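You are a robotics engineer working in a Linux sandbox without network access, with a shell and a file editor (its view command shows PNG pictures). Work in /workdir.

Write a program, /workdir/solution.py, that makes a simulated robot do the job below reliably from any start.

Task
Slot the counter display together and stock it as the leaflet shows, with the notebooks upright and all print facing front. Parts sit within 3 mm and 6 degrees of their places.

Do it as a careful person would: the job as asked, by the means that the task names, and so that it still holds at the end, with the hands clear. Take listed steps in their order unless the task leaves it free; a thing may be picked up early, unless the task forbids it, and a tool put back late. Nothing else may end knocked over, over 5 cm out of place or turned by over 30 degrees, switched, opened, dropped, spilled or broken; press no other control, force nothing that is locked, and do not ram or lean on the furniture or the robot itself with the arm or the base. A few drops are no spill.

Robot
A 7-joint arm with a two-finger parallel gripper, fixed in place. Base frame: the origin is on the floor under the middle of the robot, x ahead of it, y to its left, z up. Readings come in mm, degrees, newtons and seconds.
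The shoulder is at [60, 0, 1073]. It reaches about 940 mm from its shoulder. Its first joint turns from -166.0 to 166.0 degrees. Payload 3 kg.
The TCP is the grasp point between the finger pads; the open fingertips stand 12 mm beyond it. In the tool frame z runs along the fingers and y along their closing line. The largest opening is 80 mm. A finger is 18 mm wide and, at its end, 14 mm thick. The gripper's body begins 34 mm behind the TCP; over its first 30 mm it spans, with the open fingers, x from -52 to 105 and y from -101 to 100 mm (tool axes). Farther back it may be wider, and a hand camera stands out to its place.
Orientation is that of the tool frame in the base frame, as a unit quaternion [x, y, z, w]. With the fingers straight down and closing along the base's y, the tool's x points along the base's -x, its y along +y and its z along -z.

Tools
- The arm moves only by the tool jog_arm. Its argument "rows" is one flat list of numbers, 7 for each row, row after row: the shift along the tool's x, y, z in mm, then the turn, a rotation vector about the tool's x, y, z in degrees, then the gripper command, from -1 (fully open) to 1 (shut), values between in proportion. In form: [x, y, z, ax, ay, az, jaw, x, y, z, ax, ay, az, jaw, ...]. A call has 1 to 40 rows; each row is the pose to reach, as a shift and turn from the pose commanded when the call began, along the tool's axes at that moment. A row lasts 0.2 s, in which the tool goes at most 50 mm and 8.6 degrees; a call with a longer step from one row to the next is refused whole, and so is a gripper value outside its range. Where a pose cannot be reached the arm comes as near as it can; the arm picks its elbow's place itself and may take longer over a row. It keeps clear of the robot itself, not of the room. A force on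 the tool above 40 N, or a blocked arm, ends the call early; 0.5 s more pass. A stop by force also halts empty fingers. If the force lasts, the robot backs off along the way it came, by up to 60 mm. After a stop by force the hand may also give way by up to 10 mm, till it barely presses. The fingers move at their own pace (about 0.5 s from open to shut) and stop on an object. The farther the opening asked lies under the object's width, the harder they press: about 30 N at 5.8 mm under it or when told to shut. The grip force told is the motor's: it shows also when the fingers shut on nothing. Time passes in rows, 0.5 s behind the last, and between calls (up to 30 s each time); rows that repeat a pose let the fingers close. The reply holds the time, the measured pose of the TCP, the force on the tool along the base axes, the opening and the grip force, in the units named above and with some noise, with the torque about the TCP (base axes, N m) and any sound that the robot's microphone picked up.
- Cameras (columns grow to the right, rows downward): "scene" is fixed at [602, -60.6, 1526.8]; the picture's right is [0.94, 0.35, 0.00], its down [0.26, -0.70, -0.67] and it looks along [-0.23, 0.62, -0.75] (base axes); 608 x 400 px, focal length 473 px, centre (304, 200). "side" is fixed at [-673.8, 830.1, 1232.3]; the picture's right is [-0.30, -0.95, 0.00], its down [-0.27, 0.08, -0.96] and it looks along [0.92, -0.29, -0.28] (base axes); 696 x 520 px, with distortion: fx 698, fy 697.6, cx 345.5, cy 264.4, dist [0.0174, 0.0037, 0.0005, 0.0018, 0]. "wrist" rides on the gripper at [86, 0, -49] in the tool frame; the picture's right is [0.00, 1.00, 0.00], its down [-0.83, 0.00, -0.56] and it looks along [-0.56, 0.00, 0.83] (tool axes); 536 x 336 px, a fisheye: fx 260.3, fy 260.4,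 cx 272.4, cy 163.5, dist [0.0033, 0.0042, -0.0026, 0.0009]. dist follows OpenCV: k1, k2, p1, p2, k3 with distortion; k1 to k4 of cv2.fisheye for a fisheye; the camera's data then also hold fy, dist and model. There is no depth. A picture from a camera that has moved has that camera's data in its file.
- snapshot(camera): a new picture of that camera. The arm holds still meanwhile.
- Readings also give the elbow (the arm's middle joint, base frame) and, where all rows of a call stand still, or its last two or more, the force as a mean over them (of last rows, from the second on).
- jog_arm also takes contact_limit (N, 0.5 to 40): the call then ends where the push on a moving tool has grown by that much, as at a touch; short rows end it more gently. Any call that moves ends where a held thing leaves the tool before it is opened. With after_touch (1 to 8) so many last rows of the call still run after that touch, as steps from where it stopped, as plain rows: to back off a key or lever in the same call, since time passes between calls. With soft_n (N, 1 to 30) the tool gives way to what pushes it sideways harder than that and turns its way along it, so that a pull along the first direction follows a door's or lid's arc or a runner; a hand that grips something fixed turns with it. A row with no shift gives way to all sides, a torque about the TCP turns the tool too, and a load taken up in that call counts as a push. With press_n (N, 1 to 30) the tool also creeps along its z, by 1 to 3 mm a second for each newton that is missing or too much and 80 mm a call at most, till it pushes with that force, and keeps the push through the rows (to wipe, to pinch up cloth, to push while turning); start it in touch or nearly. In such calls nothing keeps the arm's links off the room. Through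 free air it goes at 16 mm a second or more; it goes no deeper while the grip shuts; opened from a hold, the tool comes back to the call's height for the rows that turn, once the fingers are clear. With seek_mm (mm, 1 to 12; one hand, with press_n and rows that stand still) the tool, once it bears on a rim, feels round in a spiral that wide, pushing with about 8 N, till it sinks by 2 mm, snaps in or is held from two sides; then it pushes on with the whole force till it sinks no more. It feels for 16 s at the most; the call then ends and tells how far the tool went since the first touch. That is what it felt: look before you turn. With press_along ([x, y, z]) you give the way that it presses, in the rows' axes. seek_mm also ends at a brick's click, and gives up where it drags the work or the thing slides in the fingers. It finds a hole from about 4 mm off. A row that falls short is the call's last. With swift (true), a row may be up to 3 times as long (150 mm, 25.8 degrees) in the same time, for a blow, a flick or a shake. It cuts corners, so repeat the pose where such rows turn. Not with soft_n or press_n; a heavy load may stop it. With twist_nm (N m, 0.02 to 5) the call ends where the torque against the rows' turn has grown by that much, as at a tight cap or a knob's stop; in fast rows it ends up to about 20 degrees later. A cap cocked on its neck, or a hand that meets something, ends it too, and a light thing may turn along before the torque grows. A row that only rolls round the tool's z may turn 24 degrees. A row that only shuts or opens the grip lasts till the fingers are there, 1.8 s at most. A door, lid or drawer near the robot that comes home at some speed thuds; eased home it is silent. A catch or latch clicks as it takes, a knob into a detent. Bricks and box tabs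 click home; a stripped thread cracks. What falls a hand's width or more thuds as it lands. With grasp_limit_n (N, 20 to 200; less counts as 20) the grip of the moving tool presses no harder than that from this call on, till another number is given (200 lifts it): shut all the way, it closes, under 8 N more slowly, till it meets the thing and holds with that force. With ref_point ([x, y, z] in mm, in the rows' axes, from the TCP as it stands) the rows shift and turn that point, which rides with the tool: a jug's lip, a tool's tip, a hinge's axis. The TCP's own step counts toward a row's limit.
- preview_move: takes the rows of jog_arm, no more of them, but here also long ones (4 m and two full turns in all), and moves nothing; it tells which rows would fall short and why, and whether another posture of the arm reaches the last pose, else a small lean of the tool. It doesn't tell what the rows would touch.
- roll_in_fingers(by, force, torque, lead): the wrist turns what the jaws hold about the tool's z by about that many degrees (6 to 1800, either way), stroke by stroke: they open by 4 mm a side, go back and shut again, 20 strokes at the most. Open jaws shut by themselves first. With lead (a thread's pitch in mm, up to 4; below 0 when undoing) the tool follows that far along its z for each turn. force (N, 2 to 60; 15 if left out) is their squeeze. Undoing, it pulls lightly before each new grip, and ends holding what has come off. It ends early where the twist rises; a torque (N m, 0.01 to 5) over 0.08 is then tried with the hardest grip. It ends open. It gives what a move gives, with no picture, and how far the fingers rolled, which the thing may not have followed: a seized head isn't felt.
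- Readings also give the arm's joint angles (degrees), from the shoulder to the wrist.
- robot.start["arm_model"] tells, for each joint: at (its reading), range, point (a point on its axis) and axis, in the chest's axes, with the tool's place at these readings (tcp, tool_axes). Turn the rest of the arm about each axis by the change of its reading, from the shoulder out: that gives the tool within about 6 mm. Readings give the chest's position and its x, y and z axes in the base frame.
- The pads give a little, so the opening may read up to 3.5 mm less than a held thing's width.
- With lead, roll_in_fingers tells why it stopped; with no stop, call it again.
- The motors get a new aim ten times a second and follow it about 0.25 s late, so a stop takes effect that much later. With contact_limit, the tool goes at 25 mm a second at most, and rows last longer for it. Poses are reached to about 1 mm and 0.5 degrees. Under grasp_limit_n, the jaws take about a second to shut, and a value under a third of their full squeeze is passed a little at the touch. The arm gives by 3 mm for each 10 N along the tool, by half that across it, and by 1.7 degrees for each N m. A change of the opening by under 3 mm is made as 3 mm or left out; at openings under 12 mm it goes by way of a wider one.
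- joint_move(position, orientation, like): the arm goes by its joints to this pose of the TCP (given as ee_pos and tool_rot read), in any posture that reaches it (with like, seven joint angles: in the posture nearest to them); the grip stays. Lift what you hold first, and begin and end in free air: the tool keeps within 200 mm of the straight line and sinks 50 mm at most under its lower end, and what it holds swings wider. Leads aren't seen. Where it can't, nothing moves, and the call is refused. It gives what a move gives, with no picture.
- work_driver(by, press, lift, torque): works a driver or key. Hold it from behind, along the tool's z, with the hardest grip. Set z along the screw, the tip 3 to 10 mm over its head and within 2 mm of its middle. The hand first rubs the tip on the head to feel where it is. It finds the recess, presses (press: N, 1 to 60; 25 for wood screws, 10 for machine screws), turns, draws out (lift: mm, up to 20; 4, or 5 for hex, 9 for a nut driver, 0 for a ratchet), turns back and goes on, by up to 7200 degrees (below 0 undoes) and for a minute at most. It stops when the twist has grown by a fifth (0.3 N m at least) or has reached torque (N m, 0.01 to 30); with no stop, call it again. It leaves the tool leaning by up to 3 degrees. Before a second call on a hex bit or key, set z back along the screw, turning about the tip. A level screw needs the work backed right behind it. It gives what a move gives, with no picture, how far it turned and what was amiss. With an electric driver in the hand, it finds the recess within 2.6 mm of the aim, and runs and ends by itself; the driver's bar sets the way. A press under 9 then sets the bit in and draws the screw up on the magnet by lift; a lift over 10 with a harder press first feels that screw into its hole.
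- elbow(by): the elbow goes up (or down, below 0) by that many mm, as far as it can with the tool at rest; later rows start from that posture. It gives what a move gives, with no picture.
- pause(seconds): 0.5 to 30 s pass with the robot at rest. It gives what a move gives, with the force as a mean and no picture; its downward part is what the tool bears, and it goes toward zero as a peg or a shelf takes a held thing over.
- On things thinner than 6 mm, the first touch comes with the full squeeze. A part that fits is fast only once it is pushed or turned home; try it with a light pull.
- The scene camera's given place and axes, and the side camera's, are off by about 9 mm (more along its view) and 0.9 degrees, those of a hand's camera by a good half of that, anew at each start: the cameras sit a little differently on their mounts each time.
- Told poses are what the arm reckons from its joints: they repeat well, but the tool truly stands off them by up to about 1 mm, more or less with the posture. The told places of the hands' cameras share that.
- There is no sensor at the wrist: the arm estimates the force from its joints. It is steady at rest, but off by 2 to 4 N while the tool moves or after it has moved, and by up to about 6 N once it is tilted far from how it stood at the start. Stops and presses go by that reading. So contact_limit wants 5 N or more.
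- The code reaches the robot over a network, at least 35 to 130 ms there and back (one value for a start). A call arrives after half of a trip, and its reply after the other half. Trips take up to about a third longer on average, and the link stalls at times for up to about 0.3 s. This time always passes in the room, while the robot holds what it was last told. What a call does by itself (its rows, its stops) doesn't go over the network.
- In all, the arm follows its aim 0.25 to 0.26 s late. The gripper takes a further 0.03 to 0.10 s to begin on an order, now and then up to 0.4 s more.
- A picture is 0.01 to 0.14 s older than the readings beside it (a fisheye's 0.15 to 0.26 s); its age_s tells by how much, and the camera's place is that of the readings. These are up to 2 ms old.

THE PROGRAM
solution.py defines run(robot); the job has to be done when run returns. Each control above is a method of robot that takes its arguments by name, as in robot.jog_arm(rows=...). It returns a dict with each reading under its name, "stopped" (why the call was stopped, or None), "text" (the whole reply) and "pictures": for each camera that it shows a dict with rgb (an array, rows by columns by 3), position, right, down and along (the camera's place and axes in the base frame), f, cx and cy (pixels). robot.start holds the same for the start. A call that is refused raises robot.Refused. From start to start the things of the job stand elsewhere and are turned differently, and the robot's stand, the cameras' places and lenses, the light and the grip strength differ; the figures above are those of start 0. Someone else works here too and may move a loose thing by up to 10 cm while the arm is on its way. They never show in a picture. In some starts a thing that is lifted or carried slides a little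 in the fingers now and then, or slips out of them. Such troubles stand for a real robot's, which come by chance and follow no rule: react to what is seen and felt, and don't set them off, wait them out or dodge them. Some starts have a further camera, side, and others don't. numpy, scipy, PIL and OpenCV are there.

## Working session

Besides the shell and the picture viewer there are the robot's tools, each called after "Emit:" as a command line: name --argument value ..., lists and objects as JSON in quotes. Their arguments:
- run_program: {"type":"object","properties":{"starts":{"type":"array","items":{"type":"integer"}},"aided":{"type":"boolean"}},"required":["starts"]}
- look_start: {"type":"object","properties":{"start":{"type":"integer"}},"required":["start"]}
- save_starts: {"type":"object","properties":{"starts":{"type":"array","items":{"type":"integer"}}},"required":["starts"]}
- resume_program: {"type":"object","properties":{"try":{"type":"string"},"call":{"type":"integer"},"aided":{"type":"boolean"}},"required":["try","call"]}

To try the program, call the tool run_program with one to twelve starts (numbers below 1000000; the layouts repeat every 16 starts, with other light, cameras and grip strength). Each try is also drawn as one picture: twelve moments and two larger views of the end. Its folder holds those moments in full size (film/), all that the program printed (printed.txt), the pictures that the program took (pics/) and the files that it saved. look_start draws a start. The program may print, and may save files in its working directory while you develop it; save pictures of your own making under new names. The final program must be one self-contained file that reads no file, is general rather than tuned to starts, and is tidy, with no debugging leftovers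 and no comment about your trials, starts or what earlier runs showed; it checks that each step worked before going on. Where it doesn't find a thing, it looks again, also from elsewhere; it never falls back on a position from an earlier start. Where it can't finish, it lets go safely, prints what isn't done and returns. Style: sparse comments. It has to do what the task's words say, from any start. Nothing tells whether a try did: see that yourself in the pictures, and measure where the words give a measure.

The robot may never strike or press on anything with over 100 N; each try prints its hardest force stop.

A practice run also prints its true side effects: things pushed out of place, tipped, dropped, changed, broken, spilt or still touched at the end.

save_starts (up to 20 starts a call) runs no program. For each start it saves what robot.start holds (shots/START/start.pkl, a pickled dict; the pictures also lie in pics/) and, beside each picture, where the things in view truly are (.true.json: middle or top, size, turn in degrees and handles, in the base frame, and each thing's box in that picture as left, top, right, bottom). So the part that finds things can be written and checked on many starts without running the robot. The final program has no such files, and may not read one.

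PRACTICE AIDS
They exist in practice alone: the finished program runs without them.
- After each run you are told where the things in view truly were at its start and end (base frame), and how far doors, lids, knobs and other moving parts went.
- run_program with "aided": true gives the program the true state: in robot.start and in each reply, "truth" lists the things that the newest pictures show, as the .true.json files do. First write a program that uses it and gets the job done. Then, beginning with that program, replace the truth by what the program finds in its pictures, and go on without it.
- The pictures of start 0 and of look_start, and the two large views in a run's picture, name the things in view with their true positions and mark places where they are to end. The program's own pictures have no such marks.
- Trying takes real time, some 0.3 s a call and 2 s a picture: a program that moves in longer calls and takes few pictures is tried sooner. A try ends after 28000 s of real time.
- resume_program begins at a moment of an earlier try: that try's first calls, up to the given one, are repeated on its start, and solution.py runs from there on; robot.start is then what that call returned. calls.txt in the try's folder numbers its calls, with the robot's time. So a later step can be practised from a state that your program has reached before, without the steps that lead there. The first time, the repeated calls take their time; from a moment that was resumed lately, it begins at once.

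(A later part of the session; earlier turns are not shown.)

```bash
cd /workdir/dev; cat p7_run.py; cat p6_rescue.py
```

```text
# ---------------------------------------------------------------- the job

class Job(Rescuer):
    def retry(self, action, *arguments):
        for tries_left in range(9, -1, -1):
            try:
                return action(*arguments)
            except Trouble as trouble:
                note("trouble", str(trouble))  #D
                if not tries_left:
                    raise

    def install(self, step):
        scene, part = self.scene, step.part
        note("=====", part.name, self.arm.reading["t"])  #D
        if self.arm.held or part.parent is None:
            self.rescue(step)
        if part is scene.boards[2] and part.parent is scene.board_holder and part.local[1, 3] > 0 and abs(part.local[0, 3]) < 70:
            self.draw_out(step)
        if part.parent is not step.base:
            self.transfer(step)
        self.confirm(step)
        self.done.append(part)

    def put_holders_back(self):
        for holder, where in self.dragged.items():
            if holder is not self.scene.plinth and np.linalg.norm((holder.local - where)[:3, 3]) > 30:
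                self.retry(self.drag, holder, where)

    def let_go(self):
        """Sets down what is still held, wherever that can be done, and takes the hand away."""
        arm = self.arm
        with contextlib.suppress(Trouble):
            if arm.held:
                self.put_down(next(step for step in self.steps if step.part is arm.held))
        with contextlib.suppress(Trouble):
            if arm.held:
                arm.sound(shifted(arm.pose, z=TABLE + FINGERTIP - arm.pose[2, 3]))
                arm.held.put(None, None)
                arm.held = None
                arm.grip(min(arm.opening + 16, 80))
        with contextlib.suppress(Trouble):
            self.rise()

    def run(self):
        try:
            self.survey()
            for step in self.steps:
                self.retry(self.install, step)
            self.put_holders_back()
        except (Trouble, Lost) as trouble:
            print("Stopped:", trouble)
        self.let_go()
        missing = [step.part.name for step in self.steps if step.part not in self.done]
        if missing:
            print("Not done:", ", ".join(missing))


def run(robot):
    Job(robot).run()


# ---------------------------------------------------------------- picking up a fallen part

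STEEPEST = 68.0
ROLL = 24.0
LEDGE = 6.0  # a pad ends so far behind the TCP, and the finger steps back there


def tilt_of(hand):
    return np.degrees(np.arccos(np.clip(-hand[2, 2], -1, 1)))


def weight_centre(part):
    return outline_and_face(part)[1].mean(0)


def on_table(part, m):
    return shifted(m, z=TABLE - carry(m, part.corners)[:, 2].min())


def laid_flat(part, m):
    """The pose in which a part would lie on the table below m."""
    level = pose(carry(m, part.middle), np.degrees(np.cross(m[:3, 1] * np.sign(m[2, 1]), (0, 0, 1))))
    return on_table(part, level @ pose(-carry(m, part.middle)) @ m)


def glide(part, start, goal, step, rubbing=0):
    """The poses of a part that slides from start to goal at one height.

    Fingertips turn a part only while it moves along, so it goes to and fro to cover rubbing mm for each degree.
    """
    a, b = carry(start, part.middle), carry(goal, part.middle)
    turn, length = heading(goal @ inverse(start)), np.linalg.norm((b - a)[:2])
    strokes = np.ceil(max(rubbing * abs(turn) - length, 0) / 48)
    turned = np.linspace(0, 1, int(max(length + 48 * strokes, 2 * abs(turn)) / step) + 2)
    ahead = 1 - np.abs(1 - np.abs(turned + 7.6 / max(length, 12) * np.arcsin(np.sin(2 * np.pi * strokes * turned))))
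    return [standing(*a + (b - a) * (s, s, 0), turn * t) @ pose(-a) @ start for s, t in zip(ahead, turned)]


def overlaps(bodies, points):
    for body in bodies:
        local = carry(inverse(body.world), points)
        local = local[((local > body.corners.min(0)) & (local < body.corners.max(0))).all(1)]
        if (np.einsum("ni,spi->nsp", local, body.planes[..., :3]) + body.planes[..., 3] < 0).all(2).any():
            return True
    return False


def unjam(scene, part):
    """Corrects the pose of a part that seems to reach into something else."""
    others, points = scene.others(part), np.vstack(outline_and_face(part, 200))
    for shift in sorted(itertools.product(np.arange(-6, 6.1, 1.5), repeat=3), key=np.linalg.norm):
        if not overlaps(others, carry(shifted(part.world, *shift), points)):
            part.local = shifted(part.local, *shift)
            return


def stances(part):
    """The poses in which a part can stand on an edge, with its weight over the origin; upright comes first."""
    found = []
    for angle in (0, 90, -90):
        m = pose(turn=(0, angle, 0)) @ pose(-weight_centre(part))
        x, _, z = carry(m, part.corners).T
        foot = x[z < z.min() + 0.1]
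        if foot.min() < -5 and foot.max() > 5 and z.min() > -70:
            found.append(shifted(m, z=-z.min()))
    return found


def face_holds(part):
    """Holds on a part's faces, from all round its outline."""
    holds, (_, face) = [], outline_and_face(part, 400)
    for angle, side in itertools.product(range(0, 360, 15), (1, -1)):
        turn = pose(turn=(0, angle, 0)) @ grasp(0, 0, side)
        if tilt_of(part.world @ turn) > STEEPEST:
            continue
        flat, skin = (carry(inverse(turn), points) for points in (face, part.skin))
        away = flat - flat[:, None]
        depth = np.where(np.abs(away[..., 0]) < 30, -away[..., 2], 0).max(1)
        covered = ((np.abs(away[..., 0]) < 10) & (np.abs(away[..., 2] - 2) < 10)).sum(1)
        spots = np.flatnonzero((depth < 26) & (covered > 0.6 * covered.max()))
        chosen = []
        for k in sorted(spots, key=lambda k: np.linalg.norm(flat[k] - flat.mean(0))):
            if all(np.linalg.norm(flat[k] - flat[j]) > 22 or flat[k, 2] < flat[j, 2] - 9 for j in chosen):
                if box_distance((skin - flat[k])[:, None], HAND_BOXES[:, 0], HAND_BOXES[:, 1]) > 4:
                    chosen.append(k)
        holds += [shifted(turn, *face[k]) for k in chosen]
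    return holds


def edge_holds(part):
    """Holds across a part, on two edges, with the fingertips level with its lower face or a little beyond."""
    (lo, hi), (outline, _) = (part.slab.min(0), part.slab.max(0)), outline_and_face(part, 400)
    across, along = (0, 2) if (hi - lo)[0] < (hi - lo)[2] else (2, 0)
    if (hi - lo)[across] > 77:
        return []
    rims = [outline[np.abs(outline[:, across] - end) < 1.2, along] for end in (outline[:, across].min(), outline[:, across].max())]
    first, last = max(rim.min() for rim in rims) + 9, min(rim.max() for rim in rims) - 9
    holds = []
    for at, side, beyond in itertools.product(np.linspace(first, last, int((last - first) / 15) + 2), (1, -1), (4, -0.6)):
        hold = pose((lo + hi) / 2)
        hold[:3, 1], hold[:3, 2] = side * np.eye(3)[across], (0, -np.sign(part.world[2, 1]), 0)
        hold[:3, 0], hold[along, 3] = np.cross(hold[:3, 1], hold[:3, 2]), at
        holds.append(hold @ pose((0, 0, (hi - lo)[1] / 2 + beyond - FINGERTIP)))
    return holds


def press_holds(part):
    """Ways to set both fingertips on a lying part round its weight's centre: the hand's pose on it and the opening."""
    up, centre, size, holds = np.sign(part.world[2, 1]), weight_centre(part), np.ptp(part.slab, axis=0), []
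    face = cKDTree(outline_and_face(part, 400)[1])
    for axis, side, share, tilt, x, z in itertools.product(
            (0, 2), (1, -1), (1, 0.6), (0, 25, -25, 45, -45), (0, 25, -25, 50, -50), (0, 12, -12)):
        opening, line = np.clip(share * size[axis] - 34, 0, 80), side * np.eye(3)[axis]
        hold = pose(centre + (x, up * size[1] / 2, z))
        hold[:3, :3] = np.c_[np.cross(line, (0, -up, 0)), line, (0, -up, 0)]
        tips = centre + (x, 0, z) + np.outer((-1, 1), line * (opening / 2 + 7))
        hold = hold @ pose(turn=(0, tilt, 0)) @ pose((9 * np.sign(tilt), 0, -FINGERTIP))
        if face.query(tips)[0].max() < 5 and abs(x) < 0.3 * size[0] and tilt_of(part.world @ hold) < 50:
            holds.append((abs(tilt) + tilt_of(part.world @ hold) + abs(x) + 2 * abs(z) - opening / 2, hold, opening))
    return [option[1:] for option in sorted(holds, key=lambda option: option[0])]


def backed(part, hold):
    """A hold drawn back until the fingertips are clear of the part."""
    x, _, z = carry(inverse(hold), part.skin).T
    return hold @ pose((0, 0, z[np.abs(x) < 12].min() - FINGERTIP - 10))


def scoop_way(part, side, overhang):
    """For a part that juts over the table's edge: how a rolled hand gets the ledge behind one pad under its top,
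    how it goes on from there, shutting, until the part lies between the pads, and the hold that results."""
    up, (_, front, _), (_, back, top) = np.sign(part.world[2, 1]), part.slab.min(0), part.slab.max(0)
    rim, reach = part.slab[part.slab[:, 2] > top - 0.1, 0], min(overhang - 9.5, 11)
    hold = grasp((rim.min() + rim.max()) / 2, top - reach - LEDGE, side, (front + back) / 2)
    heel = np.array([0, up * (up * part.corners[part.corners[:, 2] < 5, 1]).min(), 0])
    rest = (hold[0, 3], front if up > 0 else back, top - reach)
    angles = np.linspace(0, 90 - ROLL - np.degrees(np.arcsin(part.world[2, 2])), 24)
    raised = [part.world @ pose(heel, (-up * angle, 0, 0)) @ pose(-heel) for angle in angles]
    askew = np.radians(angles[::-1])
    openings = ((LEDGE + FINGERTIP) * np.sin(askew) + back - front + np.interp(angles, (10, 27), (7.5, 0))) / np.cos(askew)
    last = raised[-1] @ hold
    across = np.sign(last[2, 1]) * last[:3, 1]
    arc = [shifted(last, *carry(m, rest) + opening / 2 * across + LEDGE * last[:3, 2] - last[:3, 3])
           for m, opening in zip(raised, openings)]
    outside = shifted(arc[0], *(reach + 16) * part.world[:3, 2] - (0, 0, 3))
    return [shifted(outside, z=45), outside, shifted(arc[0], z=-3)], arc, openings, hold


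class Rescuer(Handler):
    """Brings a part that has slipped out of the fingers into a pose where it can be taken as usual."""

    def __init__(self, robot):
        super().__init__(robot)
        self.tried, self.views, self.doubted = [], [], np.eye(4)

    def recheck(self, views):
        """Updates the bases that the views show well; tells whether they all stood where they were."""
        unmoved = True
        for base in self.scene.bases[:3]:
            before = base.world[:3, 3]
            view = min(views, key=lambda v: np.linalg.norm(v.project(before) - v.centre))
            if np.linalg.norm(view.project(before) - view.centre) < 130 and not self.track(view, base, enough=0.5):
                find(self.scene, views, base)
            unmoved &= np.linalg.norm(base.world[:3, 3] - before) < 6
        return unmoved

    def find_fallen(self, part):
        expected = part.local is not None
        last = part.world if expected else self.arm.last_held
        centre = carry(last, part.middle)
        self.arm.last_held = last
        for turn, out in ((0, 0), (0, -110), (14, 0), (-14, 0), (0, 110)):
            spot = polar(bearing(centre) + turn, radius(centre) + out, TABLE)
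            part.put(None, None)
            self.views = self.look_round(spot)
            self.recheck(self.views)
            if expected:
                part.local, expected = last, False
                support = fit_loose(self.scene, self.views, part)
                note("expected", support, twist(inverse(last) @ part.local))  #D
                if support > 0.72:
                    return settle(self.scene, self.views, part, support)
            if find_loose(self.scene, self.views, part, shifted(last, *(spot - centre)[:2])):
                found = carry(part.world, part.middle)
                if np.linalg.norm((found - spot)[:2]) > 70:
                    self.views = self.look_round(found)
                    settle(self.scene, self.views, part, fit_loose(self.scene, self.views, part))
                return
        raise Lost(f"the {part.name} has fallen and is nowhere to be seen")

    def survey_edge(self):
        """Measures the table's front edge from above the table, where its side does not show."""
        edge, lo, hi = self.scene.table
        views = [self.look_from(edge @ pointing_down((x, -70, 340), yaw, -25)) for x, yaw in ((-250, -180), (100, 0), (350, 0))]
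        self.scene.table = fit_edge(views, edge, ((9, 1, 3), (2, 0.3, 2))), lo, hi
        note("edge", twist(inverse(edge) @ self.scene.table[0]), carry(inverse(self.scene.table[0]), SHOULDER)[1], heading(self.scene.table[0]))  #D

    def come_to(self, goal):
        self.travel(goal)
        if not self.recheck([self.arm.look()]):
            raise Trouble("something has been moved")
        self.descend(goal)

    def come_close(self, part, goal):
        """Comes to goal and checks that the loose part is still there, unless that was doubted before and proved true."""
        self.come_to(goal)
        view, believed = self.arm.look(), part.local
        support = fit_loose(self.scene, [view], part, np.full(6, 2.0), (4, 2, 1))
        part.local = believed
        note("close", support)  #D
        if support < 0.5 and np.abs(part.world - self.doubted).max() > 4:
            self.doubted = part.world
            raise Trouble(f"the {part.name} is not where it was")
        return view

    # ------------------------------------------------------------ room

    def loose_opening(self, part, hold):
        return min(width(part, hold) + 16, 80)

    def hold_clearance(self, part, hold, cloud):
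        """The room for the open hand as it comes to a hold or leaves it."""
        hands, opening = [part.world @ h for h in (hold, backed(part, hold))], self.loose_opening(part, hold)
        gap = min(2 * finger_clearance(hand, opening, cloud) + 2 for hand in hands)
        return min(gap, way_clearance(hands, cloud, enough=0)) if gap > 0 else gap

    def way_free(self, part, hold):
        cloud, load = self.cloud(part), (part, inverse(hold))
        lifted = shifted(part.world @ hold, z=self.lift_for(part))
        return (way_clearance([part.world @ hold, lifted], cloud) > 1 and way_out(lifted, self.height(load), cloud, load)[1] > -1
                and way_out(part.world @ backed(part, hold), self.height(), cloud)[1] > 1)

    def pick_clearance(self, part, hold):
        gap = super().pick_clearance(part, hold)
        return gap if part.parent else min(gap, self.hold_clearance(part, hold, self.cloud(part, 0)))

    def floor_plan(self, part):
        """A function that tells how far points are from other things, seen from above."""
        tree = cKDTree(self.cloud(part, 0)[:, :2])
        return lambda points: tree.query(points[..., :2])[0]

    def free_spots(self, part, stance):
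        """Places on the table where a part could stand like this, the better ones first."""
        x, here = carry(stance, part.corners)[:, 0], part.world[:3, 3]
        spots = np.array([standing(*polar(bearing(here) + turn, r, TABLE), yaw) for turn in np.arange(-75, 75, 2.5)
< truncated lines 310-321 >
...t_centre(part)[2] - 5, 26)
        for x in np.arange(lo[0] + 140, hi[0] - 140, 20):
            spot = on_table(part, edge @ pose((x, overhang - top, 0), (-90, 0, 0)) @ standing(0, 0, 0, 90 + 90 * up))
            gap = room(carry(spot, part.skin)).min()
            if gap > 5:
                spots.append((min(gap, 30) - abs(radius(carry(edge, (x, 0, 0))) - 540) / 8, spot))
        spots.sort(key=lambda option: -option[0])
        errors = (-4, 4, 0), (4, 4, 0)
        return [spot for _, spot in spots
                if all(self.supposing(part, shifted(spot, *edge[:3, :3] @ e), self.scoop_plan, step) for e in errors)]

    def supposing(self, part, where, test, *arguments):
        """What test gives with the part lying loose at where."""
        before = part.parent, part.local, self.arm.held
        part.parent, part.local, self.arm.held = None, where, None
        result = test(*arguments)
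        part.parent, part.local, self.arm.held = before
        return result

    # ------------------------------------------------------------ taking it up and setting it down

    def take(self, part, hold):
        if part.parent:
            return super().take(part, hold)
        arm = self.arm
        arm.grip(self.loose_opening(part, hold))
        views = self.views + [self.come_close(part, part.world @ backed(part, hold))]
        settle(self.scene, views, part, fit_loose(self.scene, views, part, (2, 2, 2, 2, 2, 2), (3, 2, 1)))
        arm.move(part.world @ backed(part, hold), step=10)
        if not arm.feel(part.world @ hold, force=7, step=2) and np.linalg.norm((arm.pose - part.world @ hold)[:3, 3]) > 2:
            arm.move(part.world @ backed(part, hold), step=10)
            raise Trouble(f"the fingers met something at the {part.name}")
        self.close_on(part, hold)

    def homeward(self, part, turn=np.eye(4)):
        holder, rest = self.homes[part]
        if part is self.scene.header:
            return Step(part, holder, rest @ turn, 32, (0, 10), [])
        return Step(part, holder, rest @ turn, 16, (0, -4.4 - part.corners[:, 1].max()), [], "slot")

    def destinations(self, step):
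        """Kinds of places for a part, the more useful first: for each, which holds suit it and the places."""
        part = step.part

        def upright_in(stance):
            return lambda hold: abs(hold[1, 1]) > 0.9 and tilt_of(stance @ hold) < STEEPEST

        def can_go_on(spot):
            return self.supposing(part, spot, self.choose, step)[0] > 3

        seats = [self.homeward(part, turn) for turn in (np.eye(4), HALF_TURN)] + [step] * (part is self.scene.header)
        yield upright_in(np.eye(4)), lambda: seats
        for stance in stances(part)[:1]:
            yield upright_in(stance), lambda: filter(can_go_on, self.free_spots(part, stance))
        for up in (1, -1):
            yield lambda hold: -up * hold[1, 2] > 0.9, lambda: self.edge_spots(step, up)
        for stance in stances(part)[1:]:
            yield upright_in(stance), lambda: self.free_spots(part, stance)

    def fits(self, part, hold, place):
        """Whether the hand can bring the part to a place, which is a step or a pose on the table."""
        if isinstance(place, Step):
            return self.place_clearance(place, hold) > 1.5
        return self.supposing(part, shifted(place, z=self.overreach(place @ hold)),
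                              lambda: self.hold_clearance(part, hold, self.cloud(part, 0)) > 3 and self.way_free(part, hold))

    @staticmethod
    def overreach(hand):
        """How far the fingertips of a hand that points down would reach into the table."""
        return max(TABLE + 0.6 + FINGERTIP - hand[2, 3], 0)

    def place_for(self, step, holds):
        """The first of the holds that suits the most useful kind of place, and such a place."""
        part = step.part
        for suits, places in self.destinations(step):
            usable = list(itertools.islice((h for h in holds if suits(h) and (part.parent or self.way_free(part, h))), 10))
            for place, hold in itertools.product(itertools.islice(places(), 12) if usable else (), usable):
                if self.fits(part, hold, place):
                    return hold, place

    def regrasp_plan(self, step):
        part, cloud, options = step.part, self.cloud(step.part, 0), []
        for hold in face_holds(part) + edge_holds(part):
            gap = self.hold_clearance(part, hold, cloud) if tilt_of(part.world @ hold) < STEEPEST else 0
            if gap > 1.5:
                lever = np.linalg.norm((hold[:3, 3] - weight_centre(part))[::2])
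                tilts = tilt_of(part.world @ hold) ** 2 + min(tilt_of(hold), 90) ** 2
                depth = hold[1, 2] * (hold[1, 3] - part.middle[1])
                options.append((tilts / 2500 + lever / 100 - min(gap, 6) / 8 - depth / 8, hold))
        plan = self.place_for(step, [hold for _, hold in sorted(options, key=lambda option: option[0])])
        return plan and plan[:1]

    def regrasp(self, part, hold):
        self.take(part, hold)
        self.arm.move(shifted(self.arm.pose, z=self.lift_for(part)), step=8)

    def put_down(self, step):
        """Sets the held part down where it can be taken again."""
        arm, part = self.arm, step.part
        hold, place = self.place_for(step, [inverse(part.local)]) or (None, self.homeward(part))
        if isinstance(place, Step):
            return self.place(place)
        self.come_to(shifted(place @ hold, z=SLACK + 10))
        if width(part, hold) > 20:
            arm.feel(shifted(place @ hold, z=self.overreach(place @ hold) + 0.5), step=3)
        else:
            arm.sound(shifted(place @ hold, z=-5))
        note("down", twist(inverse(place) @ arm.pose @ part.local), arm.reading["wrist_force"])  #D
        arm.held = None
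        arm.grip(self.loose_opening(part, hold))
        part.put(None, place)
        arm.move(arm.pose @ inverse(hold) @ backed(part, hold), step=8)

    # ------------------------------------------------------------ a part that lies flat

    def scoop_plan(self, step):
        part = step.part
        lying, cloud = inverse(self.scene.table[0]) @ part.world, self.cloud(part, 0) + (0, 0, 35)
        overhang = carry(lying, grasp(0, part.slab[:, 2].max(), 1)[:3, 3])[1]
        if lying[1, 2] < 0.985 or lying[2, 3] > 10 or not 14 < overhang < 45:
            return None
        for side in (1, -1):
            plan = way, arc, openings, _ = scoop_way(part, side, overhang)
            hands = [shifted(hand, z=35) for hand in way + arc]  # beyond the edge the hand may go below the table's top
            if (min(finger_clearance(hand, opening, cloud) for hand, opening in zip(hands, [openings[0]] * 3 + [*openings])) > 2
                    and way_clearance(hands, cloud, enough=3) > 3 and way_out(way[0], self.height(), self.cloud(part))[1] > 3):
                return plan

    def scoop(self, part, way, arc, openings, hold):
        arm = self.arm
        arm.grip(openings[0])
        self.come_close(part, way[0])
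        note("scoop", arm.reading["joint angles"], arm.reading["elbow"], links(arm.pose)[2], radius(way[0][:3, 3]))  #D
        arm.move(*way[1:], step=6)
        openings = openings - np.linspace(0, 4, len(arc))
        for _ in range(3):  # the arm stops whenever the part shifts between the fingers
            reached = np.argmin([np.linalg.norm(hand - arm.pose) for hand in arc])
            if arm.follow(arc[reached:], openings[reached:]):
                break
        part.put(None, arm.pose @ inverse(hold))
        self.close_on(part, hold)
        arm.move(shifted(arm.pose, z=self.lift_for(part)), step=8)

    def glides_freely(self, part, goal):
        others, face = self.scene.others(part), outline_and_face(part, 400)[1]
        way = glide(part, part.world, goal, 8)[1:] + [goal]
        return not any(overlaps(others, carry(shifted(m, z=1.5), face)) for m in way[::-1])

    def nearby_goals(self, part):
        """Places to which a lying part could be slid without turning it."""
        now, centre, flat = part.world, weight_centre(part), laid_flat(part, part.world)
        base = min(self.scene.bases[:3], key=lambda base: np.linalg.norm(base.world[:3, 3] - carry(now, centre)))
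        for distance, turn in itertools.product((30, 60, 90, 130, 180, 240, 320), range(0, 360, 30)):
            shift = distance * (base.world @ standing(0, 0, 0, turn))[:3, 0]
            goal = shifted(flat, *shift)
            if not self.glides_freely(part, goal):
                goal = shifted(now, *shift)
                x, y, _ = np.abs(carry(inverse(base.world) @ goal, centre))
                if base is self.scene.plinth or turn % 180 or max(x, y) > 98 or not self.glides_freely(part, goal):
                    continue
            if table_margin(self.scene.table, carry(goal, centre)) > 35:
                yield goal

    def slide_goals(self, step):
        """Where a lying part should be slid to: the table's edge, or else a place from which it can get further."""
        part, now = step.part, step.part.world
        spots = [spot for spot in self.edge_spots(step, np.sign(now[2, 1])) if np.abs(twist(inverse(now) @ spot)).max() > 7]

        def leads_on():
            return self.regrasp_plan(step) or part.world[2, 3] < TABLE + 9 and any(self.glides_freely(part, m) for m in spots)

        if abs((now - laid_flat(part, now))[2, 3]) < 3 and abs(now[2, 1]) > 0.99:
            yield from (spot for spot in spots if self.glides_freely(part, spot))
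        yield from (goal for goal in self.nearby_goals(part) if self.supposing(part, goal, leads_on))

    def slides(self, part, goals):
        """The ways to slide a part to those of the goals for which the hand has room: hold, opening and goal."""
        cloud = self.cloud(part, 0)
        holds = [(hold, opening) for hold, opening in press_holds(part) if clearance(part.world @ hold, cloud) > 2]
        for goal in goals if holds else ():
            way = glide(part, part.world, goal, 30) + [goal]
            for hold, opening in holds:
                hands = [m @ hold for m in way]
                if (table_margin(self.scene.table, carry(goal @ hold, (0, 0, FINGERTIP))) > 4
                        and way_clearance(hands, cloud, enough=2) > 2
                        and min(finger_clearance(shifted(hand, z=3), opening, cloud) for hand in hands) > 1
                        and all(way_out(shifted(hand, z=20), self.height(), cloud)[1] > 1 for hand in (hands[0], hands[-1]))):
                    yield hold, opening, goal
                    break

    def slide_plan(self, step):
        return next(self.slides(step.part, itertools.islice(self.slide_goals(step), 12)), None)

    def slide(self, part, hold, opening, goal):
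        """Drags a lying part along under the fingertips."""
        arm, start = self.arm, part.world
        arm.grip(opening)
        self.come_close(part, shifted(start @ hold, z=20))
        arm.feel(shifted(start @ hold, z=1), step=3)
        rubbing = np.radians(0.35 * np.sum(np.ptp(part.slab, axis=0) ** 2) / (opening / 2 + 7))
        way = [m @ hold for m in glide(part, start, goal, 2 if abs((goal - start)[2, 3]) > 5 else 4, min(rubbing, 7))]
        for stretch in [way[:1] * 6] + [way[k:k + 25] for k in range(0, len(way), 25)]:
            here = arm.pose
            level = [shifted(hand, z=(here - hand)[2, 3]) for hand in stretch]
            if not arm.follow(level, press_n=8, press_along=(-here[2, :3]).tolist()):
                break
            note("slid", arm.reading["ee_pos"], arm.reading["wrist_force"])  #D
        part.put(None, arm.pose @ inverse(hold))
        arm.move(shifted(arm.pose, z=20), step=6)

    # ------------------------------------------------------------ the rescue

    def is_ready(self, step):
        """Whether a fallen part can be taken as usual; one that stands in a groove counts as its holder's again."""
        part = step.part
        if tilt_of(part.world @ DOWN) > 40:
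            return False
        for holder, y, turn in itertools.product(self.scene.bases[1:3], GROOVES, (np.eye(4), HALF_TURN)):
            local = inverse(holder.world) @ part.world
            seat = standing(local[0, 3], y, 8) @ turn
            off = twist(inverse(seat) @ local)
            if abs(local[0, 3]) < 100 and np.abs(off[:3]).max() < 3 and np.abs(off[3:]).max() < 6:
                part.put(holder, seat)
                part.local = local
                return True
        return self.choose(step)[0] > 1.5

    def direct_tactic(self, step):
        """What to do next with a fallen part, and the plan for that. What has been tried often comes last."""
        planners = {self.scoop: self.scoop_plan, self.regrasp: self.regrasp_plan, self.slide: self.slide_plan}
        for action in sorted(planners, key=lambda action: self.tried.count((step, action)) // 3):
            plan = planners[action](step)
            if plan:
                return action, (step.part, *plan)

    def tactic(self, step):
        """Like direct_tactic, but it may first take a detour, or sliding the plinth or a holder out of the way."""
        part = step.part
        unjam(self.scene, part)
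        tactic = self.direct_tactic(step)
        if tactic:
            return tactic
        for plan in self.slides(part, self.nearby_goals(part)):
            if self.supposing(part, plan[-1], self.direct_tactic, step):
                return self.slide, (part, *plan)
        aloft = carry(part.world, part.corners)[:, 2].min() > TABLE + 4
        bases = [base for base in self.scene.bases[:3] if not (aloft and np.linalg.norm((base.world - part.world)[:2, 3]) < 150)]
        moves = sorted(itertools.product(bases, (70, 130, 200), range(0, 360, 45)), key=lambda move: move[1])
        move = self.helpful_move(moves, lambda: self.direct_tactic(step))
        if move:
            return self.drag, move
        raise Lost(f"the {part.name} has fallen where the fingers cannot take it")

    def rescue(self, step):
        """Brings a part that is held badly, or has fallen, to where it can be taken as usual."""
        part = step.part
        while sum(other is step for other, _ in self.tried) < 20:
            if self.arm.held:
                self.put_down(step)
                if part.parent is step.base:
                    return
            self.find_fallen(part)
            if self.is_home(step) or self.is_ready(step):
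                note("plan", "ready", part.parent and part.parent.name, part.world[2, :3])  #D
                return
            if not self.tried:
                self.survey_edge()
            action, plan = self.tactic(step)
            note("plan", action.__name__, part.world[2, :3], carry(part.world, part.middle), twist(plan[1]) if action != self.scoop else "")  #D
            self.tried.append((step, action))
            action(*plan)
        raise Lost(f"the {part.name} does not stand up")
```

```bash
cd /workdir/dev; sed -n 1,300p p5_job.py
```

```text
# ---------------------------------------------------------------- handling the parts

CLEAR = TABLE + 285
FLAT = (5, 5, 0, 0, 0, 3)
UNSURE = (2, 1.5, 3, 2, 1.5, 1)
IN_PLANE = np.array([1, 0, 1, 0, 1, 0])
NARROW = (-85, 40, 310), (0, 0, 400), (85, 40, 310), (175, -20, 310)  # turn, distance back and height of the hand
WIDE = (-85, 85, 305), (0, 75, 305), (85, 85, 305), (175, 60, 305)

HALF_TURN = standing(0, 0, 0, 180)
LEAN = 12.0


class Step:
    """Where a part goes and how it may be held.

    Shifted by beside, its foot would land on something entry mm above the seat. mouth tells how it gets
    in: "slot" is a plain one, "stepped" has one wall higher than the other, others are chamfered.
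    """

    def __init__(self, part, base, seat, entry, beside, grasps, mouth=None, turnable=False):
        self.part, self.base, self.seat, self.entry, self.beside = part, base, seat, entry, beside
        self.grasps, self.mouth, self.hover = grasps, mouth, (*beside, entry + SLACK + 12)
        self.turns = [np.eye(4)] + [HALF_TURN] * turnable

    def leaning(self, side, shift, share=1.0):
        """The part's pose in the base when it leans, with the foot's lower edge shifted from the mouth."""
        toe = np.array([0, side * self.part.corners[:, 1].max(), 0])
        return self.seat @ pose(toe + shift + (0, 0, self.entry), (-side * share * LEAN, 0, 0)) @ pose(-toe)


def grasp(x, z, side, y=0.0, tilt=0.0):
    """The hand's pose in a part's frame, with the camera towards side * x."""
    return pointing_down((x, y, z), 90 + 90 * side, tilt)


def width(part, hold):
    """How wide the part is between the pads."""
    return np.ptp(carry(inverse(hold), part.slab)[:, 1])


def straighten(part, height=0.0):
    """Takes the lean out of the pose of a part in a groove, as the fingers will."""
    if part.parent:
        nudge(part, (0, 0, 0, -offset(part)[3], 0, 0), (0, 0, height))


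def grasps_at(*places):
    return [grasp(x, z, side) for x, z in places for side in (1, -1)]


def leaflet_steps(scene):
    plinth, steps = scene.plinth, []
    for side, s in zip(scene.sides, (-1, 1)):
        steps.append(Step(side, plinth, standing(s * SLOT_X, SLOT_Y, 8, 90), 14, (0, -5.5 * s),
                          grasps_at((8, 88), (14, 100)), "slot"))
    for board, y, entry, beside, z in zip(scene.boards, (-PITCH, 0, PITCH), (58.6, 84, 104), (-3, -3, 6), (42.5, 68.5, 88)):
        steps.append(Step(board, plinth, standing(0, SLOT_Y + y, PLINTH_TOP), entry, (6, beside),
                          [grasp(30 * s, z, s) for s in (1, -1)], "stepped" if beside < 0 else None, turnable=True))
    steps[-1].grasps = [grasp(end * x, 87, side * end, tilt=side * tilt)
                        for x, tilt in ((30, 0), (40, 16), (30, 24), (62, 0)) for side in (1, -1) for end in (1, -1)]
    steps.append(Step(scene.divider, plinth, standing(0, SLOT_Y, 42, 90), 80, (7, 7), grasps_at((12, 96))))
    books = {book.name.split()[0]: book for book in scene.notebooks}
    for colour, x, row in (("green", 45, 0), ("red", -45, 0), ("blue", -45, 1), ("black", 45, 1)):
        seat = standing(x, SLOT_Y + PITCH * (row - 0.5), (PLINTH_TOP, 52)[row])
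        steps.append(Step(books[colour], plinth, seat, (82, 74)[row], (np.sign(x) * 10, 3 * row),
                          grasps_at((2, (100, 111)[row]), (2, 111))))
    steps.append(Step(scene.header, plinth, standing(0, HOLE_Y, 8), 14, (0, 10),
                      [grasp(x, 216, s, -POST_Y) for x in (0, 45, -45) for s in (1, -1)]))
    return steps


class Handler:
    """Finds the things and moves parts between the holders and the display."""

    def __init__(self, robot):
        self.robot, self.arm, self.scene = robot, Arm(robot), Scene()
        self.steps = leaflet_steps(self.scene)
        self.homes = {part: (part.parent, part.rest) for part in self.scene.parts}
        self.homes[self.scene.boards[2]] = self.homes[self.scene.boards[0]]
        self.dragged, self.done, self.sure_hold = {}, [], True

    # ------------------------------------------------------------ looking

    def overview(self, azimuth, r=520):
        return self.look_from(pointing_down(polar(azimuth, r, max(TABLE + 390, self.height())), azimuth, -10))

    def look_from(self, hand):
        self.rise()
        self.arm.sweep(crossing(self.arm.pose, hand))
        self.arm.raise_elbow()
        return self.arm.look()

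    def look_round(self, centre, stations=WIDE):
        """Pictures of a place on the table from all sides."""
        return [self.look_from(pointing_down(carry(standing(*centre[:2], TABLE, yaw), (-back, 0, z)), yaw, -8))
                for turn, back, z in stations for yaw in [bearing(centre) + turn]]

    def survey(self):
        scene, fixed = self.scene, self.robot.start["pictures"]["scene"]
        eye, along = np.array(fixed["position"]), np.array(fixed["along"])
        middle = bearing(eye + along * (TABLE - eye[2]) / along[2])
        self.arm.grip(80)
        views = [self.overview(middle + turn) for turn in (30, 0, -30)]
        further = [(middle + turn, r) for turn, r in ((-60, 520), (60, 520), (15, 620), (-15, 420), (95, 520), (-95, 520))]
        for base in scene.bases:
            while not find(scene, views[-4:], base, calibrated=base is not scene.plinth):
                if further:
                    azimuth, r = further.pop(0)
                    views.append(self.overview(np.clip(azimuth, -150, 150), r))
                elif base is scene.leaflet:
                    break
                else:
                    raise Trouble(f"the {base.name} was not found")
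            if base is scene.plinth:
                self.calibrate()
            note("found", base.name, twist(base.local)[[0, 1, 5]] if base.local is not None else None)  #D
        scene.table = table_top(scene, views)

    def calibrate(self):
        """Finds how the camera sits on the hand from pictures of the plinth and the fingers taken all round."""
        scene, arm, plinth = self.scene, self.arm, self.scene.plinth
        for _ in range(3):
            shots = self.look_round(plinth.world[:3, 3], NARROW)
            error = np.mean([twist(inverse(v.read @ arm.mount) @ v.told) for v in shots], 0)
            arm.mount = arm.mount @ pose(error[:3], error[3:])
            for view in shots:
                view.hand = view.told @ inverse(arm.mount)
            freedom = {plinth: FLAT, arm.lens: MOUNT}
            refine(scene, shots, freedom, (8, 6, 4, 3, 2, 1))
            sets = refine(scene, shots, freedom, (5, 4, 3, 2, 1, 0.7), also=[scene.hand])
            note("lens", twist(arm.lens.local), [(e.support(plinth), e.support(scene.hand)) for e in sets])  #D
            if min(edges.support(plinth) for edges in sets) > 0.62:
                return
            arm.lens.local = np.eye(4)
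            find(scene, shots[-1:], plinth, calibrated=False)
        raise Trouble("the plinth was lost from sight")

    def track(self, view, base, span=10, enough=0.58):
        """Updates the poses of a standing thing and its parts from a view; gives the edges if it was seen there."""
        group = self.scene.group(base)
        before = [body.local for body in group]
        fits = [(enough, None, before)]
        for reach in (0, span):
            if reach:
                search(self.scene, view, base, (reach, reach, 0, 0, 0, reach / 2))
            edges, = refine(self.scene, [view], {body: FLAT if body is base else body.play for body in group}, (3, 2, 1, 0.7))
            note("track", base.name, twist(inverse(before[0]) @ base.local)[[0, 1, 5]], edges.support(), len(edges.uv), [edges.support(b) for b in edges.bodies])  #D
            fits.append((edges.support(), edges, [body.local for body in group]))
            for body, local in zip(group, before):
                body.local = local
            if fits[-1][0] > 0.72:
                break
        _, edges, best = max(fits, key=lambda fit: fit[0])
        for body, local in zip(group, best):
            body.local = local
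        return edges

    def look_closely(self, base):
        if not self.track(self.arm.look(), base, 5, 0.48):
            raise Trouble(f"the {base.name} is not where it was")

    def locate(self, base):
        """Checks from above where a thing stands, and looks for it if it has been moved."""
        view = self.arm.look()
        if self.track(view, base):
            return
        note("trouble", "moved?", base.name)  #D
        if find(self.scene, [view], base):
            return
        centre = base.world[:3, 3]
        for turn, r in ((0, -90), (10, -150), (-10, -30)):
            if find(self.scene, [self.overview(bearing(centre) + turn, min(radius(centre) + r, 660))], base):
                return
        raise Trouble(f"the {base.name} was not found")

    # ------------------------------------------------------------ ways

    def cloud(self, without=None, above=15):
        points = np.vstack([carry(b.world, b.skin) for b in self.scene.others(without)] + [np.zeros((0, 3))])
        return points[points[:, 2] > TABLE + above]

    def load(self):
        held = self.arm.held
        return held and (held, held.local)

    def height(self, load=None):
        """The hand's height for travelling above everything."""
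        load = load or self.load()
        if not load:
            return CLEAR + 50
        hang = carry(load[1], load[0].corners)[:, 2].max()
        return max(CLEAR + 50, hang + (TABLE + 205 if load[0] is self.scene.header else CLEAR))

    def rise(self):
        here = self.arm.pose
        if here[2, 3] < self.height() - 15:
            way = way_out(here, self.height(), self.cloud(), self.load())[0]
            self.arm.move(*(way[1:] or [pulled_in(shifted(here, z=self.height() - here[2, 3]))]), step=30)

    def travel(self, goal):
        """Goes to where the hand can come down to goal from. A part is carried no higher than it must be."""
        here, cloud, load, top = self.arm.pose, self.cloud(), self.load(), self.height()
        lowest = max(here[2, 3], goal[2, 3]) if load and self.scene.leaflet.local is not None else top
        for height in [*np.arange(lowest, top, 30), top]:
            up, down = (way_out(end, height, cloud, load)[0] for end in (here, goal))
            across = crossing(up[-1], down[-1])
            if way_clearance(up[-1:] + across, cloud, load, 7) > 7:
                break
        note("travel", height - TABLE, len(up), len(down))  #D
        self.arm.move(*up[1:], step=30)
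        self.arm.sweep(across)
        if not load:
            self.arm.raise_elbow()

    def approach(self, base, goal):
        """Travels to base, checks where it stands and comes down to goal, given in its frame."""
        for _ in range(3):
            planned = base.world @ goal
            self.travel(planned)
            self.locate(base)
            if np.linalg.norm((base.world @ goal - planned)[:3, 3]) < 12 and np.linalg.norm((self.arm.pose - planned)[:2, 3]) < 200:
                break
        self.descend(base.world @ goal)

    def descend(self, goal):
        way, gap = way_out(goal, self.arm.pose[2, 3], self.cloud(), self.load())
        note("way", len(way), gap)  #D
        if gap < -1:
            raise Trouble("there is no clear way down")
        self.arm.move(*way[::-1], step=25)

    def lift_for(self, part):
        """How far a part must be raised to be free of its holder."""
        return SLACK + (42 if part is self.scene.header else 25)

    def opening_for(self, part):
        return 18 if part in self.scene.notebooks else 13

    def above(self, part, hold):
        """The hand's pose, in the part's frame, with the fingertips just clear of its top."""
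        return shifted(hold, z=part.corners[:, 2].max() - hold[2, 3] + 19)

    def reach_clearance(self, part, hold):
        cloud, clear = self.cloud(part), part.world @ self.above(part, hold)
        gap = way_clearance([part.world @ hold, clear], cloud)
        return min(gap, way_out(clear, self.height(), cloud)[1]) if gap > 0 else gap

    def pick_clearance(self, part, hold):
        cloud, hand, load = self.cloud(part), part.world @ hold, (part, inverse(hold))
        lifted = shifted(hand, z=self.lift_for(part))
        gap = min(way_clearance([hand, lifted], cloud), self.reach_clearance(part, hold))
        return min(gap, way_out(lifted, self.height(load), cloud, load)[1]) if gap > 0 else gap

    def lean_side(self, step, hold):
        """The side that a part can best lean to as it enters its slot, and the room there."""
        cloud = self.cloud(step.part)
        sides = [np.sign(step.beside[1])] if step.base is self.scene.plinth else [1, -1]  # the riser is close on the inside
        return max((way_clearance([step.base.world @ step.leaning(side, (0, 0, -2)) @ hold], cloud), side) for side in sides)[::-1]

    def place_clearance(self, step, hold):
        cloud, load = self.cloud(step.part), (step.part, inverse(hold))
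        hand, hover = step.base.world @ step.seat @ hold, step.base.world @ step.seat @ pose(step.hover) @ hold
        gap = way_clearance([hand, shifted(hand, z=step.entry), hover], cloud)
        if step.mouth == "slot":
            gap = min(gap, self.lean_side(step, hold)[1])
        return min(gap, way_out(hover, self.height(load), cloud, load)[1]) if gap > 0 else gap

    def choose(self, step):
        """The room at both ends with the first grasp that has enough, or else with the roomiest; and that grasp."""
        best = (-99, -99, None)
        for rank, hold in enumerate(step.grasps):
            gap = self.pick_clearance(step.part, hold)
            if min(gap, 7) - 0.4 * rank > best[0] and gap > 0:
                gap = min(gap, max(self.place_clearance(step, turn @ hold) for turn in step.turns))
                best = max(best, (min(gap, 7) - 0.4 * rank, gap, hold), key=lambda option: option[0])
            if best[0] > 7 - 0.4 * (rank + 1):
                break
        note("choose", step.part.name, best[1], rank)  #D
        return best[1:]

    def choose_pull(self, step):
        """The room for drawing a board along its groove from under the header's sign, the grasp and the new pose."""
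        board, best = step.part, (-99, None, None)
        start = board.local
        for end in (1, -1):
            goal = pose((end * 85 - start[0, 3], 0, 0)) @ start
            for (x, tilt), side in itertools.product(((85, 32), (87, 36), (88, 40)), (1, -1)):
                hold = grasp(end * x, 86, side * end, tilt=side * tilt)
                gap = self.reach_clearance(board, hold)
                board.local = goal
                if gap > max(best[0], 0):
                    ahead = carry(inverse(board.world), self.cloud(board)) * (end, 1, 1)
                    gap = min(gap, self.reach_clearance(board, hold), box_distance(ahead, (40, -2, 0), (104, 2, 100)) - 4)
                if gap > max(best[0], 0):
                    best = max(best, (min(gap, self.choose(step)[0]), hold, goal), key=lambda option: option[0])
                board.local = start
                if best[0] > 3:
```

```bash
cd /workdir/dev; sed -n 300,600p p5_job.py
```

```text
                if best[0] > 3:
                    return best
        return best

    # ------------------------------------------------------------ handling

    def take(self, part, hold):
        """Takes a part that stands in a holder."""
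        arm, base = self.arm, part.parent
        arm.grip(self.opening_for(part) + 12)
        self.approach(base, part.local @ self.above(part, hold))
        self.look_closely(base)
        note("part", offset(part))  #D
        straighten(part, hold[2, 3] / 2)
        arm.move(part.world @ self.above(part, hold), step=10)
        if not arm.feel(part.world @ hold, force=7, step=3):
            arm.move(part.world @ self.above(part, hold), step=10)
            part.put(None, part.world)
            raise Trouble(f"the fingers met something at the {part.name}")
        self.close_on(part, hold)

    def close_on(self, part, hold):
        arm, opening = self.arm, self.arm.opening
        arm.grip(0)
        if arm.opening < 2 or not -4 < arm.opening - width(part, hold) < 2.5:
            note("missed", arm.opening)  #D
            arm.grip(opening)
            raise Trouble(f"the {part.name} was missed")
        note("taken", twist(inverse(part.world) @ arm.pose @ inverse(hold)), arm.reading["grasp_force"], arm.reading["joint angles"])  #D
        taken = twist(inverse(hold) @ inverse(part.world) @ arm.pose) * IN_PLANE
        arm.held, self.sure_hold = part, part.parent is not None
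        part.put(self.scene.hand, inverse(hold @ pose(taken[:3], taken[3:])))

    def aim(self, frame, foot):
        """The hand's pose that brings the held part's foot to a point in frame; a slight tilt is left as it is."""
        part, here = self.arm.held, self.arm.pose
        goal = frame @ inverse(part.local)
        if np.linalg.norm(twist(inverse(goal) @ here)[3:]) < 0.55:
            goal[:3, :3] = here[:3, :3]
        return shifted(goal, *(carry(frame, foot) - carry(goal, part.local[:3, 3])))

    def foot(self, frame):
        return carry(inverse(frame) @ self.arm.pose, self.arm.held.local[:3, 3])

    def correct_hold(self, step, frame):
        """Takes it that the held part rests beside the mouth; gives how far it has slid down in the fingers."""
        part, slide = self.arm.held, self.foot(frame)[2] - step.entry - 0.5
        note("slide", slide, self.arm.opening)  #D
        part.put(part.parent, part.local @ pose((0, 0, -slide)))
        return slide

    def has_slid(self, step, frame):
        """Lowers the part beside the mouth: if it touches early, it hangs lower in the fingers than it did."""
        touched = not self.arm.sound(self.aim(frame, (*step.beside, step.entry + (4 if self.sure_hold else -6))))
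        slide = self.correct_hold(step, frame) if touched else 0
        if self.foot(frame)[2] < step.entry + 2:
            self.arm.move(self.aim(frame, (*step.beside, step.entry + 4)), step=4)
        return slide > 3.5

    def toe_in(self, step, frame):
        """Sets the foot's edge into a plain slot with the part leaning, slides it to the wall and rights it."""
        arm, part, half = self.arm, step.part, step.part.corners[:, 1].max()
        side = self.lean_side(step, inverse(part.local))[0]
        for x, y in ((0, 0), (1.2, 0), (-1.2, 0), (0, 1), (0, -1), (2.4, 0.5), (-2.4, -0.5)):
            first, *rest = (step.base.world @ step.leaning(side, (x, y + side * across, z), share) @ inverse(part.local)
                            for across, z, share in ((-half, 4, 1), (-half, -2, 1), (4, -2.5, 1), (2, -5, 0), (1, -7, 0)))
            arm.move(first, step=8)
            arm.feel(*rest[:2], force=10, step=1)
            arm.feel(*rest[2:], force=8, step=2.5)
            note("toe", (x, y), self.foot(frame), arm.reading["wrist_force"])  #D
            if self.foot(frame)[2] < step.entry - 4.5:
                return True
            if self.foot(frame)[2] > step.entry + 1.8:
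                self.correct_hold(step, frame)
            arm.move(shifted(arm.pose, z=7), step=4)
        return False

    def enter(self, step, frame):
        """Brings the part from beside the mouth into it; tells whether that worked."""
        if step.mouth == "slot":
            return self.toe_in(step, frame)
        if step.mouth == "stepped":
            x, z = step.beside[0], step.entry
            feet = (x, 1.3, z + 4), (x, 1.3, z - 3), (x, 0.3, z - 8), (x, 0.3, z - 24)
            self.arm.feel(*[self.aim(frame, foot) for foot in feet], force=9)
            note("stepped", self.foot(frame), self.arm.reading["wrist_force"])  #D
            self.arm.feel(self.aim(frame, (0, 0, self.foot(frame)[2])))
        else:
            self.arm.move(self.aim(frame, (0, 0, step.entry + 4)), step=4)
        return True

    def probes(self, part, height):
        """The offsets at which to try again when a part sticks so high above its seat."""
        if part is self.scene.header:
            grid = [(3 * i + 1.5 * (j % 2), 2.2 * j) for j in range(-2, 3) for i in range(-8, 9) if abs(i) < 4 or j == 0]
            return sorted(grid, key=lambda offset: np.hypot(offset[0], 1.5 * offset[1]))[1:]
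        along = [(1.3 * s * k, 0) for k in range(1, 7) for s in (1, -1)]
        across = [(1.3 * i, 0.9 * j) for i, j in ((0, 1), (0, -1), (1, 1), (-1, -1), (1, -1), (-1, 1), (0, 2), (0, -2))]
        return along[:6] + across[:2] + along[6:] + across[2:] if height < 26 else across[:2] + along[:2] + across[2:] + along[2:]

    def push_home(self, step, frame):
        """Lowers the held part onto its seat, feeling round where it sticks; tells whether it got there."""
        arm, left, lowest = self.arm, [], np.inf
        centre = aside = self.foot(frame)[:2] * (step.mouth == "slot")
        while True:
            arm.feel(*[self.aim(frame, (*aside, z)) for z in (self.foot(frame)[2], -4)])
            foot = self.foot(frame)
            note("insert", aside, foot, twist(inverse(frame) @ arm.pose @ step.part.local)[3:], arm.reading["wrist_force"])  #D
            if foot[2] < (35 if step.base is self.scene.plinth and step.part in self.scene.notebooks else 4):
                return True
            if foot[2] < lowest - 4:
                centre, lowest = foot[:2] if foot[2] < step.entry - 6 else aside, foot[2]
                left = self.probes(step.part, lowest)
            if not left:
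                return False
            aside = centre + left.pop(0)
            arm.move(shifted(arm.pose, z=5), step=4)

    def place(self, step):
        arm, part, base = self.arm, step.part, step.base
        turn = max(step.turns, key=lambda turn: self.place_clearance(step, turn @ inverse(part.local)))
        part.put(part.parent, part.local @ turn)
        self.approach(base, step.seat @ pose(step.hover) @ inverse(part.local))
        self.look_closely(base)
        frame = base.world @ step.seat
        note("hover", twist(inverse(frame) @ part.world))  #D
        arm.move(self.aim(frame, step.hover), step=6)
        if self.has_slid(step, frame) and base is self.scene.plinth and part not in self.scene.notebooks + [self.scene.header]:
            trouble = f"the {part.name} has slid in the fingers"
        elif self.enter(step, frame) and self.push_home(step, frame):
            return self.release(base, step.seat)
        else:
            trouble = f"the {part.name} does not go in"
        self.sure_hold = False
        arm.move(shifted(arm.pose, z=step.hover[2] - self.foot(frame)[2]), step=5)
        raise Trouble(trouble)

    def release(self, base, seat):
        arm, part = self.arm, self.arm.held
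        hold, arm.held = inverse(part.local), None
        arm.grip(self.opening_for(part))
        part.put(base, seat)
        arm.move(shifted(arm.pose, z=max(self.above(part, hold)[2, 3] - hold[2, 3], 15) + 6), step=8)

    def look_at(self, part):
        """Takes a picture of a standing part's face from nearby."""
        arm, cloud, here = self.arm, self.cloud(), self.arm.pose
        front = -part.world[:3, 1]
        ways = [[here, shifted(here, z=up), shifted(here, *(side * 55 * front + (0, 0, up)))]
                for up in (25, 60, 100) for side in (1, -1)]
        way = next((w for w in ways if way_clearance(w, cloud, enough=8) > 8), None)
        if way:
            arm.move(*way[1:], step=25)
        else:
            self.rise()
        return arm.look()

    def is_home(self, step):
        """Whether a part is in its place in the display, either way round if it may be; it then belongs to the plinth."""
        local = inverse(step.base.world) @ step.part.world
        for seat in (step.seat @ turn for turn in step.turns):
            off = twist(inverse(seat) @ local)
            if np.abs(off[:2]).max() < 4 and -6 < off[2] < 4 and np.linalg.norm(off[3:]) < 6:
                step.part.put(step.base, seat)
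                step.part.local = local
                return True
        return False

    def is_seated(self, step, view):
        part = step.part
        part.local = part.rest
        if not self.track(view, step.base, 8, 0.48):
            return False
        search(self.scene, view, part, (2, 0, 6, 4, 0, 0))
        edges, = refine(self.scene, [view], {part: UNSURE}, (2, 1, 0.7))
        note("seated", offset(part), edges.support())  #D
        return edges.support() > 0.45 and self.is_home(step)

    def confirm(self, step):
        """Checks that a part that was let go sits in its place, looking from all sides if in doubt."""
        part = step.part
        if self.is_seated(step, self.look_at(part)):
            return
        note("trouble", "seated?")  #D
        if not any(self.is_seated(step, view) for view in self.look_round(part.world[:3, 3])):
            part.put(None, part.world)
            raise Trouble(f"the {part.name} is not in its place")

    def handle(self, base, goal):
        """The hold, on the plinth's riser or a holder's rails, with most room for sliding it to goal; and that room."""
        if base is self.scene.plinth:
            holds = [grasp(x * side, 42, side, -4.5) for x in (-20, 20) for side in (1, -1)]
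        else:
            holds = [grasp(x, 23, side, y) for y in (-90, -35) for x in (0, -70, 70) for side in (1, -1)]
        start, gaps = base.local, np.full(len(holds), 10.0)
        for base.local in (goal, start):
            cloud = self.cloud()
            for k, hold in enumerate(holds):
                hand = base.world @ hold
                gaps[k] = min(gaps[k], way_clearance([hand, shifted(hand, z=40)], cloud, enough=0))
                if gaps[k] > 0:
                    gaps[k] = min(gaps[k], way_out(shifted(hand, z=40), self.height(), cloud)[1])
        return holds[gaps.argmax()], gaps.max()

    def drag(self, base, goal):
        """Slides the plinth or a holder over the table."""
        arm, width = self.arm, 10 if base is self.scene.plinth else 21
        hold, gap = self.handle(base, goal)
        note("drag", base.name, (goal - base.local)[:2, 3], twist(hold), gap)  #D
        if gap < 1:
            raise Trouble(f"there is no room to move the {base.name}")
        arm.grip(width + 15)
        self.approach(base, shifted(hold, z=40))
        self.look_closely(base)
        arm.move(base.world @ shifted(hold, z=26), step=10)
        try:
            if not arm.feel(base.world @ hold, force=7, step=3):
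                raise Trouble(f"the fingers met something at the {base.name}")
            arm.grip(0)
            if not -4 < arm.opening - width < 2:
                raise Trouble(f"the {base.name} was missed")
            self.dragged.setdefault(base, base.local)
            hold = inverse(base.world) @ arm.pose
            arm.feel(goal @ hold, force=20, step=4)
            moved = arm.pose @ inverse(hold)
            base.local = standing(*moved[:2, 3], TABLE, heading(moved))
            note("drag", arm.reading["stopped"], arm.reading["wrist_force"], arm.opening)  #D
        finally:
            arm.grip(width + 15)
            arm.move(shifted(arm.pose, z=40), step=10)

    def may_slide(self, base, goal):
        others = np.vstack([carry(b.world, b.skin) for b in self.scene.others(base)])
        others = others[others[:, 2] < TABLE + 140] * (1, 1, 0)
        size = base.corners.max(0) * (1, 1, 0) + (0, 0, 50)
        gaps = [box_distance(carry(inverse(base.local + (goal - base.local) * share), others) * (1, 1, 0), -size, size)
                for share in (0, 0.3, 0.6, 1)]
        return min(gaps[1:]) > min(gaps[0], 6) and table_margin(self.scene.table, goal[:3, 3]) > 50

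    def helpful_move(self, moves, works):
        """The first of the slides (thing, distance, turn from the way to the robot) after which works() holds."""
        for base, distance, turn in moves:
            start, a = base.local, np.radians(bearing(base.local[:3, 3]) + turn)
            short, goal = (shifted(start, -d * np.cos(a), -d * np.sin(a)) for d in (distance - 5, distance))
            free = self.may_slide(base, goal)
            for base.local in (short, goal):
                free = free and (base is not self.scene.plinth or self.leaves_room()) and works()
            base.local = start
            if free and self.handle(base, goal)[1] > 2:
                return base, goal

    def make_room(self, plan, step):
        """Gives what plan finds for the step, first sliding something out of the way or nearer if need be."""
        straighten(step.part)
        moves = list(itertools.product(filter(None, [step.part.parent]), range(25, 146, 20), (0, 25, -25, 50, -50)))
        moves += itertools.product(self.scene.bases[:3], (25, 45, 70, 95, 120), range(0, 360, 30))
        moves.sort(key=lambda move: move[1] + 30 * (abs(wrap(move[2])) > 50))
        gap, *found = plan(step)
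        move = gap < 1.5 and self.helpful_move(moves, lambda: plan(step)[0] > 1.5)
        if move:
            self.drag(*move)
            gap, *found = plan(step)
        if gap < 0:
            raise Trouble(f"there is no room to move the {step.part.name}")
        return found

    def leaves_room(self):
        """Whether the arm reaches all places in the display."""
        return all(any(in_reach(step.base.world @ step.seat @ pose((0, 0, z)) @ turn @ hold)
                       for hold in step.grasps for turn in step.turns)
                   for step in self.steps if step.part not in self.done for z in (0, step.hover[2]))

    def transfer(self, step):
        self.take(step.part, *self.make_room(self.choose, step))
        self.arm.move(shifted(self.arm.pose, z=self.lift_for(step.part)), step=8)
        self.place(step)

    def draw_out(self, step):
        """Pulls the board under the header's sign along its groove, holding it aslant by an end."""
        board, holder = step.part, step.part.parent
        hold, goal = self.make_room(self.choose_pull, step)
        start = board.local
        self.take(board, hold)
        self.arm.feel(pose(holder.world[:3, :3] @ (goal - start)[:3, 3]) @ self.arm.pose, force=12, step=4)
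        self.release(holder, standing(self.foot(holder.world)[0], start[1, 3], 8))
```

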